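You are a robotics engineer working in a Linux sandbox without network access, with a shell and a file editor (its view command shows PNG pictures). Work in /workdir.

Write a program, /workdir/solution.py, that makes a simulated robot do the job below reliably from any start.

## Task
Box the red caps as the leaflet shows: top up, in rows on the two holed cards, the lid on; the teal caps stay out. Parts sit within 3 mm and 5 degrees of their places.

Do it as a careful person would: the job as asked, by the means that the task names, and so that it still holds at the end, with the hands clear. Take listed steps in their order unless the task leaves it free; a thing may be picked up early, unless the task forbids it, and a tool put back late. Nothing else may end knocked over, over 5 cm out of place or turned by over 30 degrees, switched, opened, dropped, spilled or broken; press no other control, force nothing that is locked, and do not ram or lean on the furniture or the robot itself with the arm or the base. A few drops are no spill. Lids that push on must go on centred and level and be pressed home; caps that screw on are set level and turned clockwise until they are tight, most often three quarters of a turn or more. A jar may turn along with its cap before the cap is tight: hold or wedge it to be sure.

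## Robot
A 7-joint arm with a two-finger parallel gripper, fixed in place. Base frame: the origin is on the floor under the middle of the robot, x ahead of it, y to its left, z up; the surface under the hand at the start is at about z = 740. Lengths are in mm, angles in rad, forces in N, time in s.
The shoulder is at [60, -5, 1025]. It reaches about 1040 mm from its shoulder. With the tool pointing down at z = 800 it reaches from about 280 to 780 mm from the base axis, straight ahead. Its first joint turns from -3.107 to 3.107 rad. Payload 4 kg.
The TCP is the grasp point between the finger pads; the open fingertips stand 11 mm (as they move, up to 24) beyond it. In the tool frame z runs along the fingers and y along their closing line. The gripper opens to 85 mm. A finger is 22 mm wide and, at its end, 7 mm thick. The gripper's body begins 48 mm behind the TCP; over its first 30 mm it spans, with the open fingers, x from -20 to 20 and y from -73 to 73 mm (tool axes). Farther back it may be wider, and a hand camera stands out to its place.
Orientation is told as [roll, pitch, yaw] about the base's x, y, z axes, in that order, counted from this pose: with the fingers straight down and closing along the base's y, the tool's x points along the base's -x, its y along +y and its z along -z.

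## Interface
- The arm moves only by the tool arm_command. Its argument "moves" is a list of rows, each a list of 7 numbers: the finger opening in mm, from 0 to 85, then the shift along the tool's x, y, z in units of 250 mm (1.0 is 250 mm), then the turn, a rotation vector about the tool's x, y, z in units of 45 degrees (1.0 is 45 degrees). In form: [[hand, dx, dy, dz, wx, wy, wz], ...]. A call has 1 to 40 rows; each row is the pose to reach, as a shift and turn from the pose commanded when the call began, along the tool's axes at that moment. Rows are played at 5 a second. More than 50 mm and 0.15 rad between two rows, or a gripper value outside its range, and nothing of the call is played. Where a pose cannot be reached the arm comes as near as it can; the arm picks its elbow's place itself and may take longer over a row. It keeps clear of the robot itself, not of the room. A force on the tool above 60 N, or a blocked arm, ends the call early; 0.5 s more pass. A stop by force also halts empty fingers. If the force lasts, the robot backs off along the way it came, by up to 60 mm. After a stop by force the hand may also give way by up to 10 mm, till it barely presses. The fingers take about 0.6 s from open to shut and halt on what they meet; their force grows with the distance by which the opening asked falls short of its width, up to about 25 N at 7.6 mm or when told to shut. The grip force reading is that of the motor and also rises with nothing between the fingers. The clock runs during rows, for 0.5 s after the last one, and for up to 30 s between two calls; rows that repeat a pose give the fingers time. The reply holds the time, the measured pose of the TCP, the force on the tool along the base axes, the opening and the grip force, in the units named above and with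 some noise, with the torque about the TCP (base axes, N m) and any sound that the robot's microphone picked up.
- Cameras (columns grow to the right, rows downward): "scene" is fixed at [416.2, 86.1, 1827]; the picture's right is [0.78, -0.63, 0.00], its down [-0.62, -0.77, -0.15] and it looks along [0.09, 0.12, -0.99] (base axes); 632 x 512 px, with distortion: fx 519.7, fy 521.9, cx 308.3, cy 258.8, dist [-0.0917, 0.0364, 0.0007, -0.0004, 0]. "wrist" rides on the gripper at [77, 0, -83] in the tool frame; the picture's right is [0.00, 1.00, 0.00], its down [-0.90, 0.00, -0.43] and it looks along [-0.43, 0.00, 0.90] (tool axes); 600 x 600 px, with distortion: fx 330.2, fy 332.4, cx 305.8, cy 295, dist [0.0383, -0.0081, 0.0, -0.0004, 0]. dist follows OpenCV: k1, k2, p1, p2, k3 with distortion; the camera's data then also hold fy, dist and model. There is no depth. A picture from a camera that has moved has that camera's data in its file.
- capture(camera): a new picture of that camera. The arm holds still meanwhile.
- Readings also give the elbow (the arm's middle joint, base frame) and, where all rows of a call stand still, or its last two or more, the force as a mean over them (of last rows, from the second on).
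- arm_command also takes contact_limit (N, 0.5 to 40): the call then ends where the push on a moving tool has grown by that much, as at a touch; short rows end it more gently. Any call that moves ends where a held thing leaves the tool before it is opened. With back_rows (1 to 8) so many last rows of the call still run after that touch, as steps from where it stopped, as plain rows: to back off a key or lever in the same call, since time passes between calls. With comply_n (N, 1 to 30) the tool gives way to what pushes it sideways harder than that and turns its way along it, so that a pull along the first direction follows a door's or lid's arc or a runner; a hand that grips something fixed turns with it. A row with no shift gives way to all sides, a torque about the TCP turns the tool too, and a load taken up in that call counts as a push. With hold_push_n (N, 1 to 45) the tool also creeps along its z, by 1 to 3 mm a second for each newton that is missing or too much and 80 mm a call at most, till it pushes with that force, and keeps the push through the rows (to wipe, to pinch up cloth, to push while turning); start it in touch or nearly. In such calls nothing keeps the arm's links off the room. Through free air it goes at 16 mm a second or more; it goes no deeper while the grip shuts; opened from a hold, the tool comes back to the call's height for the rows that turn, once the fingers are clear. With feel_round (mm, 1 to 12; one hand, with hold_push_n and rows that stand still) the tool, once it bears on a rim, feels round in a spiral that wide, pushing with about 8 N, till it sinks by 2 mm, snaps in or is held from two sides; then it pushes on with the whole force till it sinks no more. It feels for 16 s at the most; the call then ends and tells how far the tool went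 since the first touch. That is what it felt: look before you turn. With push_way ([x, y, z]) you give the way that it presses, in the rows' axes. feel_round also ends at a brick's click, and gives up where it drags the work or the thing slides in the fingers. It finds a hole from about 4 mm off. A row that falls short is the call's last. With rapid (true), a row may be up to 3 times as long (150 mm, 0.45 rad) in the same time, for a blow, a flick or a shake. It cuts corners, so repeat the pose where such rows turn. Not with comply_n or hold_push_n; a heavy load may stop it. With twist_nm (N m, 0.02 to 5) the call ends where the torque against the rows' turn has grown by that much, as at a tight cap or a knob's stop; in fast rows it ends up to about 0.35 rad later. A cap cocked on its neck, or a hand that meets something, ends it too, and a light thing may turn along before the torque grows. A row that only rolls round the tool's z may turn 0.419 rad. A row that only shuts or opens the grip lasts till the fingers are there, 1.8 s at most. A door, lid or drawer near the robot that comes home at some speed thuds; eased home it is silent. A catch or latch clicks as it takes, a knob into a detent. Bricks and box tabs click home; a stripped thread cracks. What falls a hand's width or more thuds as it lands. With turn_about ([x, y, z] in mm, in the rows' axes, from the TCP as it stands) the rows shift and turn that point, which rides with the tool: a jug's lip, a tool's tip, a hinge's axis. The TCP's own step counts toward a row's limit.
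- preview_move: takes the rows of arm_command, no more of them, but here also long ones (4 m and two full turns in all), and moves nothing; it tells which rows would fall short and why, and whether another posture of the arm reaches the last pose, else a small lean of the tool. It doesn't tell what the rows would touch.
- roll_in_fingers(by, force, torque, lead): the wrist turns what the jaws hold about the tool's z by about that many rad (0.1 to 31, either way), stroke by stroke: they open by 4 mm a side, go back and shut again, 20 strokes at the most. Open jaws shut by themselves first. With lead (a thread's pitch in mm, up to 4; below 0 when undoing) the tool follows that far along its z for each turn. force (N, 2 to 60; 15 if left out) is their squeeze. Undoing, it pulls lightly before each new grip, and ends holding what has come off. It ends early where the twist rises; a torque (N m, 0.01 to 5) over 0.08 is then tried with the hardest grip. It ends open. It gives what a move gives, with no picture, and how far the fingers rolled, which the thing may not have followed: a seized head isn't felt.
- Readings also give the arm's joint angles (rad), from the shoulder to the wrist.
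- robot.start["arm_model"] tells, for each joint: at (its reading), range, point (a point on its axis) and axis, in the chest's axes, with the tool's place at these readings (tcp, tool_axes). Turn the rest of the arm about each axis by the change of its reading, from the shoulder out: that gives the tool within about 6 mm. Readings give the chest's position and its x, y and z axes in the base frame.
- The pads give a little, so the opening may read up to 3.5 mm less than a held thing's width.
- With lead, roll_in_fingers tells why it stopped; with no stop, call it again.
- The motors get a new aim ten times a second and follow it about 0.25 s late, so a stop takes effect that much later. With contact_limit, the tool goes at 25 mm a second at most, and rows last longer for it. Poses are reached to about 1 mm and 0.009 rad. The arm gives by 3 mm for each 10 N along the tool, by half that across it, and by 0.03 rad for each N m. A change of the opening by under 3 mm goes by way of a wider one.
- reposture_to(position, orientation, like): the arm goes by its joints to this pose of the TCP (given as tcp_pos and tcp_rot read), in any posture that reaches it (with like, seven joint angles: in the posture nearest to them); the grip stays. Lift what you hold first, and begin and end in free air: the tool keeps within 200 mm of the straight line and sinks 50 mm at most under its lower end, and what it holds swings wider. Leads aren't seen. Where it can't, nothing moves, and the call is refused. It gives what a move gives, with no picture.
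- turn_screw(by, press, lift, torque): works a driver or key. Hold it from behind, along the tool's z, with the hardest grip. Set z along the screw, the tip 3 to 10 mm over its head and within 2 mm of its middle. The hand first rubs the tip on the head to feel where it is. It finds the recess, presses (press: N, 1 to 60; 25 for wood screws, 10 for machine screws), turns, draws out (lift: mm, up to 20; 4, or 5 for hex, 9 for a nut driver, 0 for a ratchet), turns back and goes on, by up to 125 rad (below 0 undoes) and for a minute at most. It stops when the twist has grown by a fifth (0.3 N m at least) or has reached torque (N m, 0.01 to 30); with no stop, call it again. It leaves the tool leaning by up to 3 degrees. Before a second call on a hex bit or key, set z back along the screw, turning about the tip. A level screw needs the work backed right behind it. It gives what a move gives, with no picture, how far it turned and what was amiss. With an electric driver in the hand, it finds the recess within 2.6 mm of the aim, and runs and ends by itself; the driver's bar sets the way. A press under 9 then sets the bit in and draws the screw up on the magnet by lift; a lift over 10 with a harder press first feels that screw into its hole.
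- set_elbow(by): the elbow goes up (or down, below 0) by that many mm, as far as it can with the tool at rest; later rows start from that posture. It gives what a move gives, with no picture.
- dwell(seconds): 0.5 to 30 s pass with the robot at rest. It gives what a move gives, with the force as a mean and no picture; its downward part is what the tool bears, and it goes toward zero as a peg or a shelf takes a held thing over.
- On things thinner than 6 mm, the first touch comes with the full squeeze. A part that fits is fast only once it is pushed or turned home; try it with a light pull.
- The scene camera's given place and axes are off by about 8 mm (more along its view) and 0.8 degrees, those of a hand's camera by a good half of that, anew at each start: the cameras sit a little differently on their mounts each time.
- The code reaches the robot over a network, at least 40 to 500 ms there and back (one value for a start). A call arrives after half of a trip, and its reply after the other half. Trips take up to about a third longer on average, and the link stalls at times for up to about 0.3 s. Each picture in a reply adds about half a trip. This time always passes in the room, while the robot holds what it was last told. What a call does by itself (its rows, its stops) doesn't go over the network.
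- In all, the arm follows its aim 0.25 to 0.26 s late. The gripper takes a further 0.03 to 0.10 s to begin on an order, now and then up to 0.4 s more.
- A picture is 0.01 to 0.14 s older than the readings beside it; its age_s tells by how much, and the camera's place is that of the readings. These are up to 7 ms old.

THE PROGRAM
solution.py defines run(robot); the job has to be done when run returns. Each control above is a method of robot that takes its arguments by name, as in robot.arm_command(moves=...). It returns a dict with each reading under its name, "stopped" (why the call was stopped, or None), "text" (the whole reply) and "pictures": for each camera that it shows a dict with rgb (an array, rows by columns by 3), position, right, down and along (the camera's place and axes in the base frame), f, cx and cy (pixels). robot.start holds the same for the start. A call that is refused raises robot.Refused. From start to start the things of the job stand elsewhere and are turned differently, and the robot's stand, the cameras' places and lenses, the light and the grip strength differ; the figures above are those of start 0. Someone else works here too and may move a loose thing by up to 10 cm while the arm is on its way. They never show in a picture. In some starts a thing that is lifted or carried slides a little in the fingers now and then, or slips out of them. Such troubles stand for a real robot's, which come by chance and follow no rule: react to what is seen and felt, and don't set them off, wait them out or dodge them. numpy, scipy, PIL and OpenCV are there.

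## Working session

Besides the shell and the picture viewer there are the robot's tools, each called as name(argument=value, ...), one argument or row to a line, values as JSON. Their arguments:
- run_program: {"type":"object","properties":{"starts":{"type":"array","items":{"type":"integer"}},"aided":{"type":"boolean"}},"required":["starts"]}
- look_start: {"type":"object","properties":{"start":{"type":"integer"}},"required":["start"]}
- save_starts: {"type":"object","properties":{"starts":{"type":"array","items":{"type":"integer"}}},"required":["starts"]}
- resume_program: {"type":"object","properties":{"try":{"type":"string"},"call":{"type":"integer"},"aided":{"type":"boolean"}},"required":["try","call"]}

Start 0 reads:
time: 0.0
tcp_pos: [506.0, 208.5, 989.6]
tcp_rot: [0.0, -0.002, 0.0]
force: [0.4, -0.5, -0.5]
torque: [-0.03, 0.02, 0.03]
finger_gap: 85.2
grip_force: 0.1
joint angles: [0.086, 0.548, -0.583, 1.398, 0.304, 1.283, 2.456]
elbow: [277.6, 15.1, 1386.5]
chest position: [0.0, -0.1, 1024.8]
chest axes: [[1.0, -0.0002, 0.0], [0.0002, 1.0, 0.0], [0.0, 0.0, 1.0]]
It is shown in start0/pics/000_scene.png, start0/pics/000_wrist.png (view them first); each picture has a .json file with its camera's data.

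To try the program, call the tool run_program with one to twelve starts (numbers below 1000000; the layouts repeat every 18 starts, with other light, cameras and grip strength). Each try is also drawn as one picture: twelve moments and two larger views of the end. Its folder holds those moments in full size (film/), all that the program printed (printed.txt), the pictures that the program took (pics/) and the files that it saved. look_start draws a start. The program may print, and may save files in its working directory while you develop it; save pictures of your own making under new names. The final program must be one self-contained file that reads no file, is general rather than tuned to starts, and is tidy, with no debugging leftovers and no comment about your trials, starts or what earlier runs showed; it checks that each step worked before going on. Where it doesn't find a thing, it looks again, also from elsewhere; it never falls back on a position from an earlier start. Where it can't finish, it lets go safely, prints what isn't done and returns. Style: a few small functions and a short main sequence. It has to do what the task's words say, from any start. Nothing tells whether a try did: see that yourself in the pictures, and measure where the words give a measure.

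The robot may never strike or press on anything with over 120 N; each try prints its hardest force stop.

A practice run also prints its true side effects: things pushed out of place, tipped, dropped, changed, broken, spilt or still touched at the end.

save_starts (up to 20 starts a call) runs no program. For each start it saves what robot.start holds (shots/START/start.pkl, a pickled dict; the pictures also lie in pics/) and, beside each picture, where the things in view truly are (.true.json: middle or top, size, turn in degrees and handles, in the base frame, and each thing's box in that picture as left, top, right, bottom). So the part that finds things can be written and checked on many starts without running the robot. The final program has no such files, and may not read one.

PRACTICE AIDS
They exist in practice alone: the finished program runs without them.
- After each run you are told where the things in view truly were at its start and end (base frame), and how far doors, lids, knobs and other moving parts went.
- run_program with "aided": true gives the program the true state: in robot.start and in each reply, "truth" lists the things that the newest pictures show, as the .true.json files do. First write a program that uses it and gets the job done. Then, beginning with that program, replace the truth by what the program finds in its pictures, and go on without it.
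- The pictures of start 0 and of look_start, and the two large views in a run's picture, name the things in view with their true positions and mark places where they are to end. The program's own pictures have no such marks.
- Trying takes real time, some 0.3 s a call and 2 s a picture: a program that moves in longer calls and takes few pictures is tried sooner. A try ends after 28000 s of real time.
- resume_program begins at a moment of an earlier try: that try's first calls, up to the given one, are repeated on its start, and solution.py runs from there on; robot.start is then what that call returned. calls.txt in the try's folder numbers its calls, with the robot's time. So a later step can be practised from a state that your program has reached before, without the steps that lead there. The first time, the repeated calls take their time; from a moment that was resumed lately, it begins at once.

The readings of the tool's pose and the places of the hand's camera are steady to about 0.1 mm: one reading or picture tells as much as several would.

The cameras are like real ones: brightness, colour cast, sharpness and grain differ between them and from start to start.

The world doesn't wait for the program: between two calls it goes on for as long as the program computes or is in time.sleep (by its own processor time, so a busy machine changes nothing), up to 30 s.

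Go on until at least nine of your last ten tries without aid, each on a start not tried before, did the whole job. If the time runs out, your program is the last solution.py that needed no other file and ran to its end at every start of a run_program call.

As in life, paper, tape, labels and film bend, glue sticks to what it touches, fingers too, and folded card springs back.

```bash
cd /workdir; ls -laR . | head -50; cat start0/pics/*.json; nproc; python3 -c "import cv2,sys;print(cv2.__version__,sys.version)"
```

```text
.:
total 16
drwxr-xr-x  4 agent agent 4096 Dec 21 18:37 .
drwxr-xr-x 22 root  root  4096 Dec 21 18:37 ..
drwxr-xr-x  2 agent agent 4096 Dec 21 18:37 pics
drwxr-xr-x  3 agent agent 4096 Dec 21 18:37 start0

./pics:
total 8
drwxr-xr-x 2 agent agent 4096 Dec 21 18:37 .
drwxr-xr-x 4 agent agent 4096 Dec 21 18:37 ..

./start0:
total 12
drwxr-xr-x 3 agent agent 4096 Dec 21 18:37 .
drwxr-xr-x 4 agent agent 4096 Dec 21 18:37 ..
drwxr-xr-x 2 agent agent 4096 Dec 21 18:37 pics

./start0/pics:
total 884
drwxr-xr-x 2 agent agent   4096 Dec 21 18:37 .
drwxr-xr-x 3 agent agent   4096 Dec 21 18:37 ..
-rw-r--r-- 1 agent agent    274 Jan  1  1970 000_scene.json
-rw-r--r-- 1 agent agent 453713 Jan  1  1970 000_scene.png
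-rw-r--r-- 1 agent agent    270 Jan  1  1970 000_wrist.json
-rw-r--r-- 1 agent agent 431169 Jan  1  1970 000_wrist.png
{"position": [416.2, 86.1, 1827.0], "right": [0.7785, -0.6276, 0.0], "down": [-0.6206, -0.7698, -0.1495], "along": [0.0938, 0.1164, -0.9888], "f": 519.7, "cx": 308.3, "cy": 258.8, "fy": 521.9, "dist": [-0.0917, 0.0364, 0.0007, -0.0004, 0], "model": "radial", "age_s": 0.017}{"position": [428.5, 208.0, 1072.8], "right": [-0.0006, 1.0, -0.0014], "down": [0.9019, 0.0012, 0.4318], "along": [0.4318, -0.001, -0.9019], "f": 330.2, "cx": 305.8, "cy": 295.0, "fy": 332.4, "dist": [0.0383, -0.0081, 0.0, -0.0004, 0], "model": "radial", "age_s": 0.022}2
4.12.0 3.13.15 (main, Aug  5 2026, 12:25:43) [GCC 15.3.0]
```

View /workdir/start0/pics/000_scene.png

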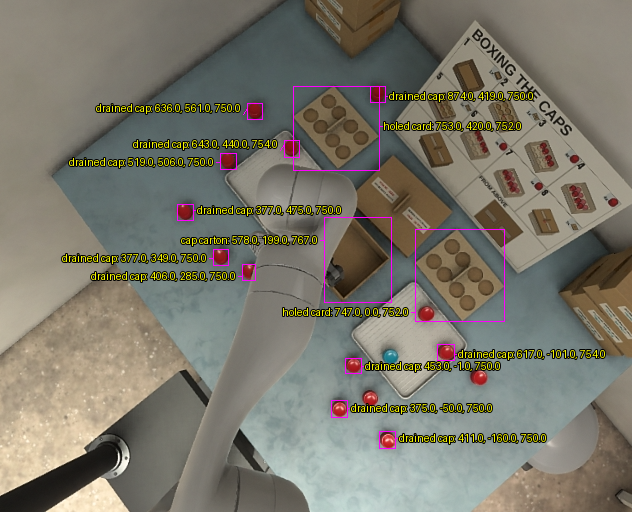

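View /workdir/start0/pics/000_wrist.png

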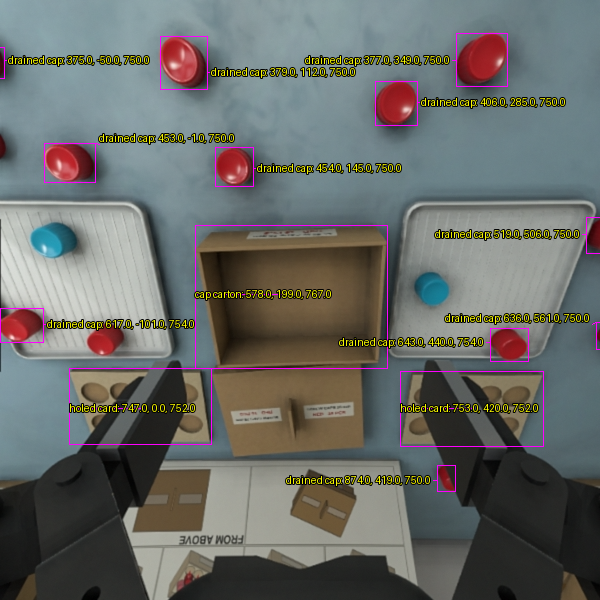

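save_starts(
  starts=[0,1,2,3,4,5,6,7,8,9,10,11,12,13,14,15,16,17],
)

```text
shots/0: start.pkl, pics/000_scene.true.json, pics/000_wrist.true.json
shots/1: start.pkl, pics/000_scene.true.json, pics/000_wrist.true.json
shots/2: start.pkl, pics/000_scene.true.json, pics/000_wrist.true.json
shots/3: start.pkl, pics/000_scene.true.json, pics/000_wrist.true.json
shots/4: start.pkl, pics/000_scene.true.json, pics/000_wrist.true.json
shots/5: start.pkl, pics/000_scene.true.json, pics/000_wrist.true.json
shots/6: start.pkl, pics/000_scene.true.json, pics/000_wrist.true.json
shots/7: start.pkl, pics/000_scene.true.json, pics/000_wrist.true.json
shots/8: start.pkl, pics/000_scene.true.json, pics/000_wrist.true.json
shots/9: start.pkl, pics/000_scene.true.json, pics/000_wrist.true.json
shots/10: start.pkl, pics/000_scene.true.json, pics/000_wrist.true.json
shots/11: start.pkl, pics/000_scene.true.json, pics/000_wrist.true.json
shots/12: start.pkl, pics/000_scene.true.json, pics/000_wrist.true.json
shots/13: start.pkl, pics/000_scene.true.json, pics/000_wrist.true.json
shots/14: start.pkl, pics/000_scene.true.json, pics/000_wrist.true.json
shots/15: start.pkl, pics/000_scene.true.json, pics/000_wrist.true.json
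shots/16: start.pkl, pics/000_scene.true.json, pics/000_wrist.true.json
shots/17: start.pkl, pics/000_scene.true.json, pics/000_wrist.true.json
```

```bash
cd /workdir; ls -R shots/0; cat shots/0/pics/000_scene.true.json; echo; cat shots/0/pics/000_wrist.true.json; python3 -c "
import pickle
d=pickle.load(open('shots/0/start.pkl','rb'))
for k,v in d.items():
    if k=='pictures':
        for c,p in v.items(): print(c,{a:(b if a!='rgb' else b.shape) for a,b in p.items()})
    else: print(k,v)
"
```

```text
shots/0:
pics
start.pkl

shots/0/pics:
000_scene.json
000_scene.png
000_scene.true.json
000_wrist.json
000_wrist.png
000_wrist.true.json
{"time_s": 0.0, "things": [{"name": "cap carton", "centre": [578.0, 199.0, 767.0], "size": [167.0, 129.0, 54.0], "yaw": -88.0, "tilt": 0, "foot_top_z": [740.0, 794.0], "box": [324, 217, 391, 302]}, {"name": "holed card", "centre": [753.0, 420.0, 752.0], "size": [156.0, 118.0, 23.0], "yaw": -90.0, "tilt": 0, "foot_top_z": [740.0, 763.0], "box": [293, 86, 379, 170]}, {"name": "drained cap", "centre": [406.0, 285.0, 750.0], "size": [31.0, 29.0, 21.0], "yaw": -3.0, "tilt": 0, "foot_top_z": [740.0, 761.0], "box": [242, 264, 255, 280]}, {"name": "drained cap", "centre": [454.0, 145.0, 750.0], "size": [31.0, 29.0, 21.0], "yaw": -42.0, "tilt": 0, "foot_top_z": [740.0, 761.0]}, {"name": "drained cap", "centre": [643.0, 440.0, 754.0], "size": [31.0, 29.0, 21.0], "yaw": -115.0, "tilt": 0, "foot_top_z": [744.0, 765.0], "box": [284, 140, 299, 157]}, {"name": "drained cap", "centre": [377.0, 349.0, 750.0], "size": [31.0, 29.0, 21.0], "yaw": -172.0, "tilt": 0, "foot_top_z": [740.0, 761.0], "box": [213, 249, 228, 265]}, {"name": "drained cap", "centre": [377.0, 475.0, 750.0], "size": [31.0, 29.0, 21.0], "yaw": -73.0, "tilt": 0, "foot_top_z": [740.0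, 761.0], "box": [177, 204, 193, 220]}, {"name": "drained cap", "centre": [636.0, 561.0, 750.0], "size": [31.0, 29.0, 21.0], "yaw": -30.0, "tilt": 0, "foot_top_z": [740.0, 761.0], "box": [247, 103, 262, 119]}, {"name": "drained cap", "centre": [519.0, 506.0, 750.0], "size": [31.0, 29.0, 21.0], "yaw": 137.0, "tilt": 0, "foot_top_z": [740.0, 761.0], "box": [220, 153, 236, 169]}, {"name": "drained cap", "centre": [874.0, 419.0, 750.0], "size": [31.0, 29.0, 21.0], "yaw": -174.0, "tilt": 0, "foot_top_z": [740.0, 761.0], "box": [370, 86, 385, 102]}, {"name": "holed card", "centre": [747.0, 0.0, 752.0], "size": [156.0, 118.0, 23.0], "yaw": -91.0, "tilt": 0, "foot_top_z": [740.0, 763.0], "box": [415, 229, 504, 321]}, {"name": "drained cap", "centre": [617.0, -101.0, 754.0], "size": [31.0, 29.0, 21.0], "yaw": 48.0, "tilt": 0, "foot_top_z": [744.0, 765.0], "box": [437, 344, 454, 360]}, {"name": "drained cap", "centre": [375.0, -50.0, 750.0], "size": [31.0, 29.0, 21.0], "yaw": -12.0, "tilt": 0, "foot_top_z": [740.0, 761.0], "box": [331, 400, 347, 417]}, {"name": "drained cap", "centre": [453.0, -1.0, 750.0], "size": [31.0, 29.0, 21.0], "yaw": -119.0, "tilt": 0, "foot_top_z": [740.0, 761.0], "box": [345, 358, 361, 373]}, {"name": "drained cap", "centre": [379.0, 112.0, 750.0], "size": [31.0, 29.0, 21.0], "yaw": 16.0, "tilt": 0, "foot_top_z": [740.0, 761.0]}, {"name": "drained cap", "centre": [411.0, -160.0, 750.0], "size": [31.0, 29.0, 21.0], "yaw": 179.0, "tilt": 0, "foot_top_z": [740.0, 761.0], "box": [379, 431, 395, 448]}]}
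{"time_s": 0.0, "things": [{"name": "cap carton", "centre": [578.0, 199.0, 767.0], "size": [167.0, 129.0, 54.0], "yaw": -88.0, "tilt": 0, "foot_top_z": [740.0, 794.0], "box": [195, 225, 387, 368]}, {"name": "holed card", "centre": [753.0, 420.0, 752.0], "size": [156.0, 118.0, 23.0], "yaw": -90.0, "tilt": 0, "foot_top_z": [740.0, 763.0], "box": [400, 371, 543, 446]}, {"name": "drained cap", "centre": [406.0, 285.0, 750.0], "size": [31.0, 29.0, 21.0], "yaw": -3.0, "tilt": 0, "foot_top_z": [740.0, 761.0], "box": [375, 81, 417, 125]}, {"name": "drained cap", "centre": [454.0, 145.0, 750.0], "size": [31.0, 29.0, 21.0], "yaw": -42.0, "tilt": 0, "foot_top_z": [740.0, 761.0], "box": [215, 147, 253, 186]}, {"name": "drained cap", "centre": [643.0, 440.0, 754.0], "size": [31.0, 29.0, 21.0], "yaw": -115.0, "tilt": 0, "foot_top_z": [744.0, 765.0], "box": [490, 328, 528, 361]}, {"name": "drained cap", "centre": [377.0, 349.0, 750.0], "size": [31.0, 29.0, 21.0], "yaw": -172.0, "tilt": 0, "foot_top_z": [740.0, 761.0], "box": [456, 33, 507, 86]}, {"name": "drained cap", "centre": [377.0, 475.0, 750.0], "size": [31.0, 29.0, 21.0], "yaw": -73.0, "tilt": 0, "foot_top_z": [740.0, 761.0]}, {"name": "drained cap", "centre": [636.0, 561.0, 750.0], "size": [31.0, 29.0, 21.0], "yaw": -30.0, "tilt": 0, "foot_top_z": [740.0, 761.0], "box": [596, 322, 611, 349]}, {"name": "drained cap", "centre": [519.0, 506.0, 750.0], "size": [31.0, 29.0, 21.0], "yaw": 137.0, "tilt": 0, "foot_top_z": [740.0, 761.0], "box": [586, 217, 611, 253]}, {"name": "drained cap", "centre": [874.0, 419.0, 750.0], "size": [31.0, 29.0, 21.0], "yaw": -174.0, "tilt": 0, "foot_top_z": [740.0, 761.0], "box": [437, 465, 455, 491]}, {"name": "holed card", "centre": [747.0, 0.0, 752.0], "size": [156.0, 118.0, 23.0], "yaw": -91.0, "tilt":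 0, "foot_top_z": [740.0, 763.0], "box": [69, 368, 211, 444]}, {"name": "drained cap", "centre": [617.0, -101.0, 754.0], "size": [31.0, 29.0, 21.0], "yaw": 48.0, "tilt": 0, "foot_top_z": [744.0, 765.0], "box": [0, 308, 43, 342]}, {"name": "drained cap", "centre": [375.0, -50.0, 750.0], "size": [31.0, 29.0, 21.0], "yaw": -12.0, "tilt": 0, "foot_top_z": [740.0, 761.0], "box": [-3, 47, 4, 78]}, {"name": "drained cap", "centre": [453.0, -1.0, 750.0], "size": [31.0, 29.0, 21.0], "yaw": -119.0, "tilt": 0, "foot_top_z": [740.0, 761.0], "box": [44, 143, 95, 182]}, {"name": "drained cap", "centre": [379.0, 112.0, 750.0], "size": [31.0, 29.0, 21.0], "yaw": 16.0, "tilt": 0, "foot_top_z": [740.0, 761.0], "box": [160, 36, 207, 89]}, {"name": "drained cap", "centre": [411.0, -160.0, 750.0], "size": [31.0, 29.0, 21.0], "yaw": 179.0, "tilt": 0, "foot_top_z": [740.0, 761.0]}]}stopped None
text time: 0.0
tcp_pos: [506.0, 208.5, 989.6]
tcp_rot: [0.0, -0.002, 0.0]
force: [0.4, -0.5, -0.5]
torque: [-0.03, 0.02, 0.03]
finger_gap: 85.2
grip_force: 0.1
joint angles: [0.086, 0.548, -0.583, 1.398, 0.304, 1.283, 2.456]
elbow: [277.6, 15.1, 1386.5]
chest position: [0.0, -0.1, 1024.8]
chest axes: [[1.0, -0.0002, 0.0], [0.0002, 1.0, 0.0], [0.0, 0.0, 1.0]]
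time 0.0
tcp_pos [506.0, 208.5, 989.6]
tcp_rot [0.0, -0.002, 0.0]
force [0.4, -0.5, -0.5]
torque [-0.03, 0.02, 0.03]
finger_gap 85.2
grip_force 0.1
joint angles [0.086, 0.548, -0.583, 1.398, 0.304, 1.283, 2.456]
elbow [277.6, 15.1, 1386.5]
chest position [0.0, -0.1, 1024.8]
chest axes [[1.0, -0.0002, 0.0], [0.0002, 1.0, 0.0], [0.0, 0.0, 1.0]]
scene {'position': array([ 416.2,   86.1, 1827. ]), 'right': array([ 0.7785, -0.6276,  0.    ]), 'down': array([-0.6206, -0.7698, -0.1495]), 'along': array([ 0.0938,  0.1164, -0.9888]), 'f': 519.7, 'cx': 308.3, 'cy': 258.8, 'fy': 521.9, 'dist': array([-0.0917,  0.0364,  0.0007, -0.0004,  0.    ]), 'model': 'radial', 'age_s': 0.017, 'rgb': (512, 632, 3)}
wrist {'position': array([ 428.5,  208. , 1072.8]), 'right': array([-6.0e-04,  1.0e+00, -1.4e-03]), 'down': array([0.9019, 0.0012, 0.4318]), 'along': array([ 0.4318, -0.001 , -0.9019]), 'f': 330.2, 'cx': 305.8, 'cy': 295.0, 'fy': 332.4, 'dist': array([ 0.0383, -0.0081,  0.    , -0.0004,  0.    ]), 'model': 'radial', 'age_s': 0.022, 'rgb': (600, 600, 3)}
arm_model {'at': [0.085, 0.54786, -0.58346, 1.39871, 0.30421, 1.28352, 2.45533], 'range': [[-3.05433, 3.05433], [-2.19911, 2.19911], [-3.05433, 3.05433], [0.03491, 2.53073], [-3.05433, 3.05433], [-2.04204, 2.04204], [-3.05433, 3.05433]], 'point': [[60.0, 0.0, -128.4], [60.5, -5.4, 0.0], [170.2, -2.4, 179.6], [275.9, 12.0, 361.0], [427.2, 143.7, 304.0], [505.7, 208.3, 274.1], [505.8, 208.5, 106.7]], 'axis': [[0.0, 0.0, 1.0], [-0.0849, 0.9964, 0.0], [-0.519, -0.0442, -0.8536], [-0.5394, 0.7916, 0.2869], [-0.7421, -0.608, 0.2821], [-0.6338, 0.7735, -0.0004], [-0.0012, -0.0004, 1.0]], 'slides': [False, False, False, False, False, False, False], 'tcp': [505.9, 208.5, -35.4], 'tool_axes': [[-1.0, -0.0002, -0.0012], [-0.0002, 1.0, 0.0004], [0.0012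, 0.0004, -1.0]]}
```

```bash
cd /workdir; mkdir -p v; python3 -c "
import cv2,numpy as np
for c in ['scene','wrist']:
  for g in range(3):
    ims=[cv2.imread(f'shots/{i}/pics/000_{c}.png') for i in range(g*6,g*6+6)]
    print([i.shape for i in ims])
    H=max(i.shape[0] for i in ims);W=max(i.shape[1] for i in ims)
    ims=[cv2.copyMakeBorder(i,0,H-i.shape[0],0,W-i.shape[1],0) for i in ims]
    cv2.imwrite(f'v/{c}{g}.png',np.vstack([np.hstack(ims[:3]),np.hstack(ims[3:])]))
im=cv2.imread('shots/0/pics/000_scene.png')
cv2.imwrite('v/leaf.png',cv2.resize(im[10:290,380:632],None,fx=4,fy=4,interpolation=cv2.INTER_CUBIC))
"
```

```text
[(512, 632, 3), (512, 632, 3), (512, 632, 3), (512, 632, 3), (512, 632, 3), (512, 632, 3)]
[(512, 632, 3), (512, 632, 3), (512, 632, 3), (512, 632, 3), (512, 632, 3), (512, 632, 3)]
[(512, 632, 3), (512, 632, 3), (512, 632, 3), (512, 632, 3), (512, 632, 3), (512, 632, 3)]
[(600, 600, 3), (600, 600, 3), (600, 600, 3), (600, 600, 3), (600, 600, 3), (600, 600, 3)]
[(600, 600, 3), (600, 600, 3), (600, 600, 3), (600, 600, 3), (600, 600, 3), (600, 600, 3)]
[(600, 600, 3), (600, 600, 3), (600, 600, 3), (600, 600, 3), (600, 600, 3), (600, 600, 3)]
```

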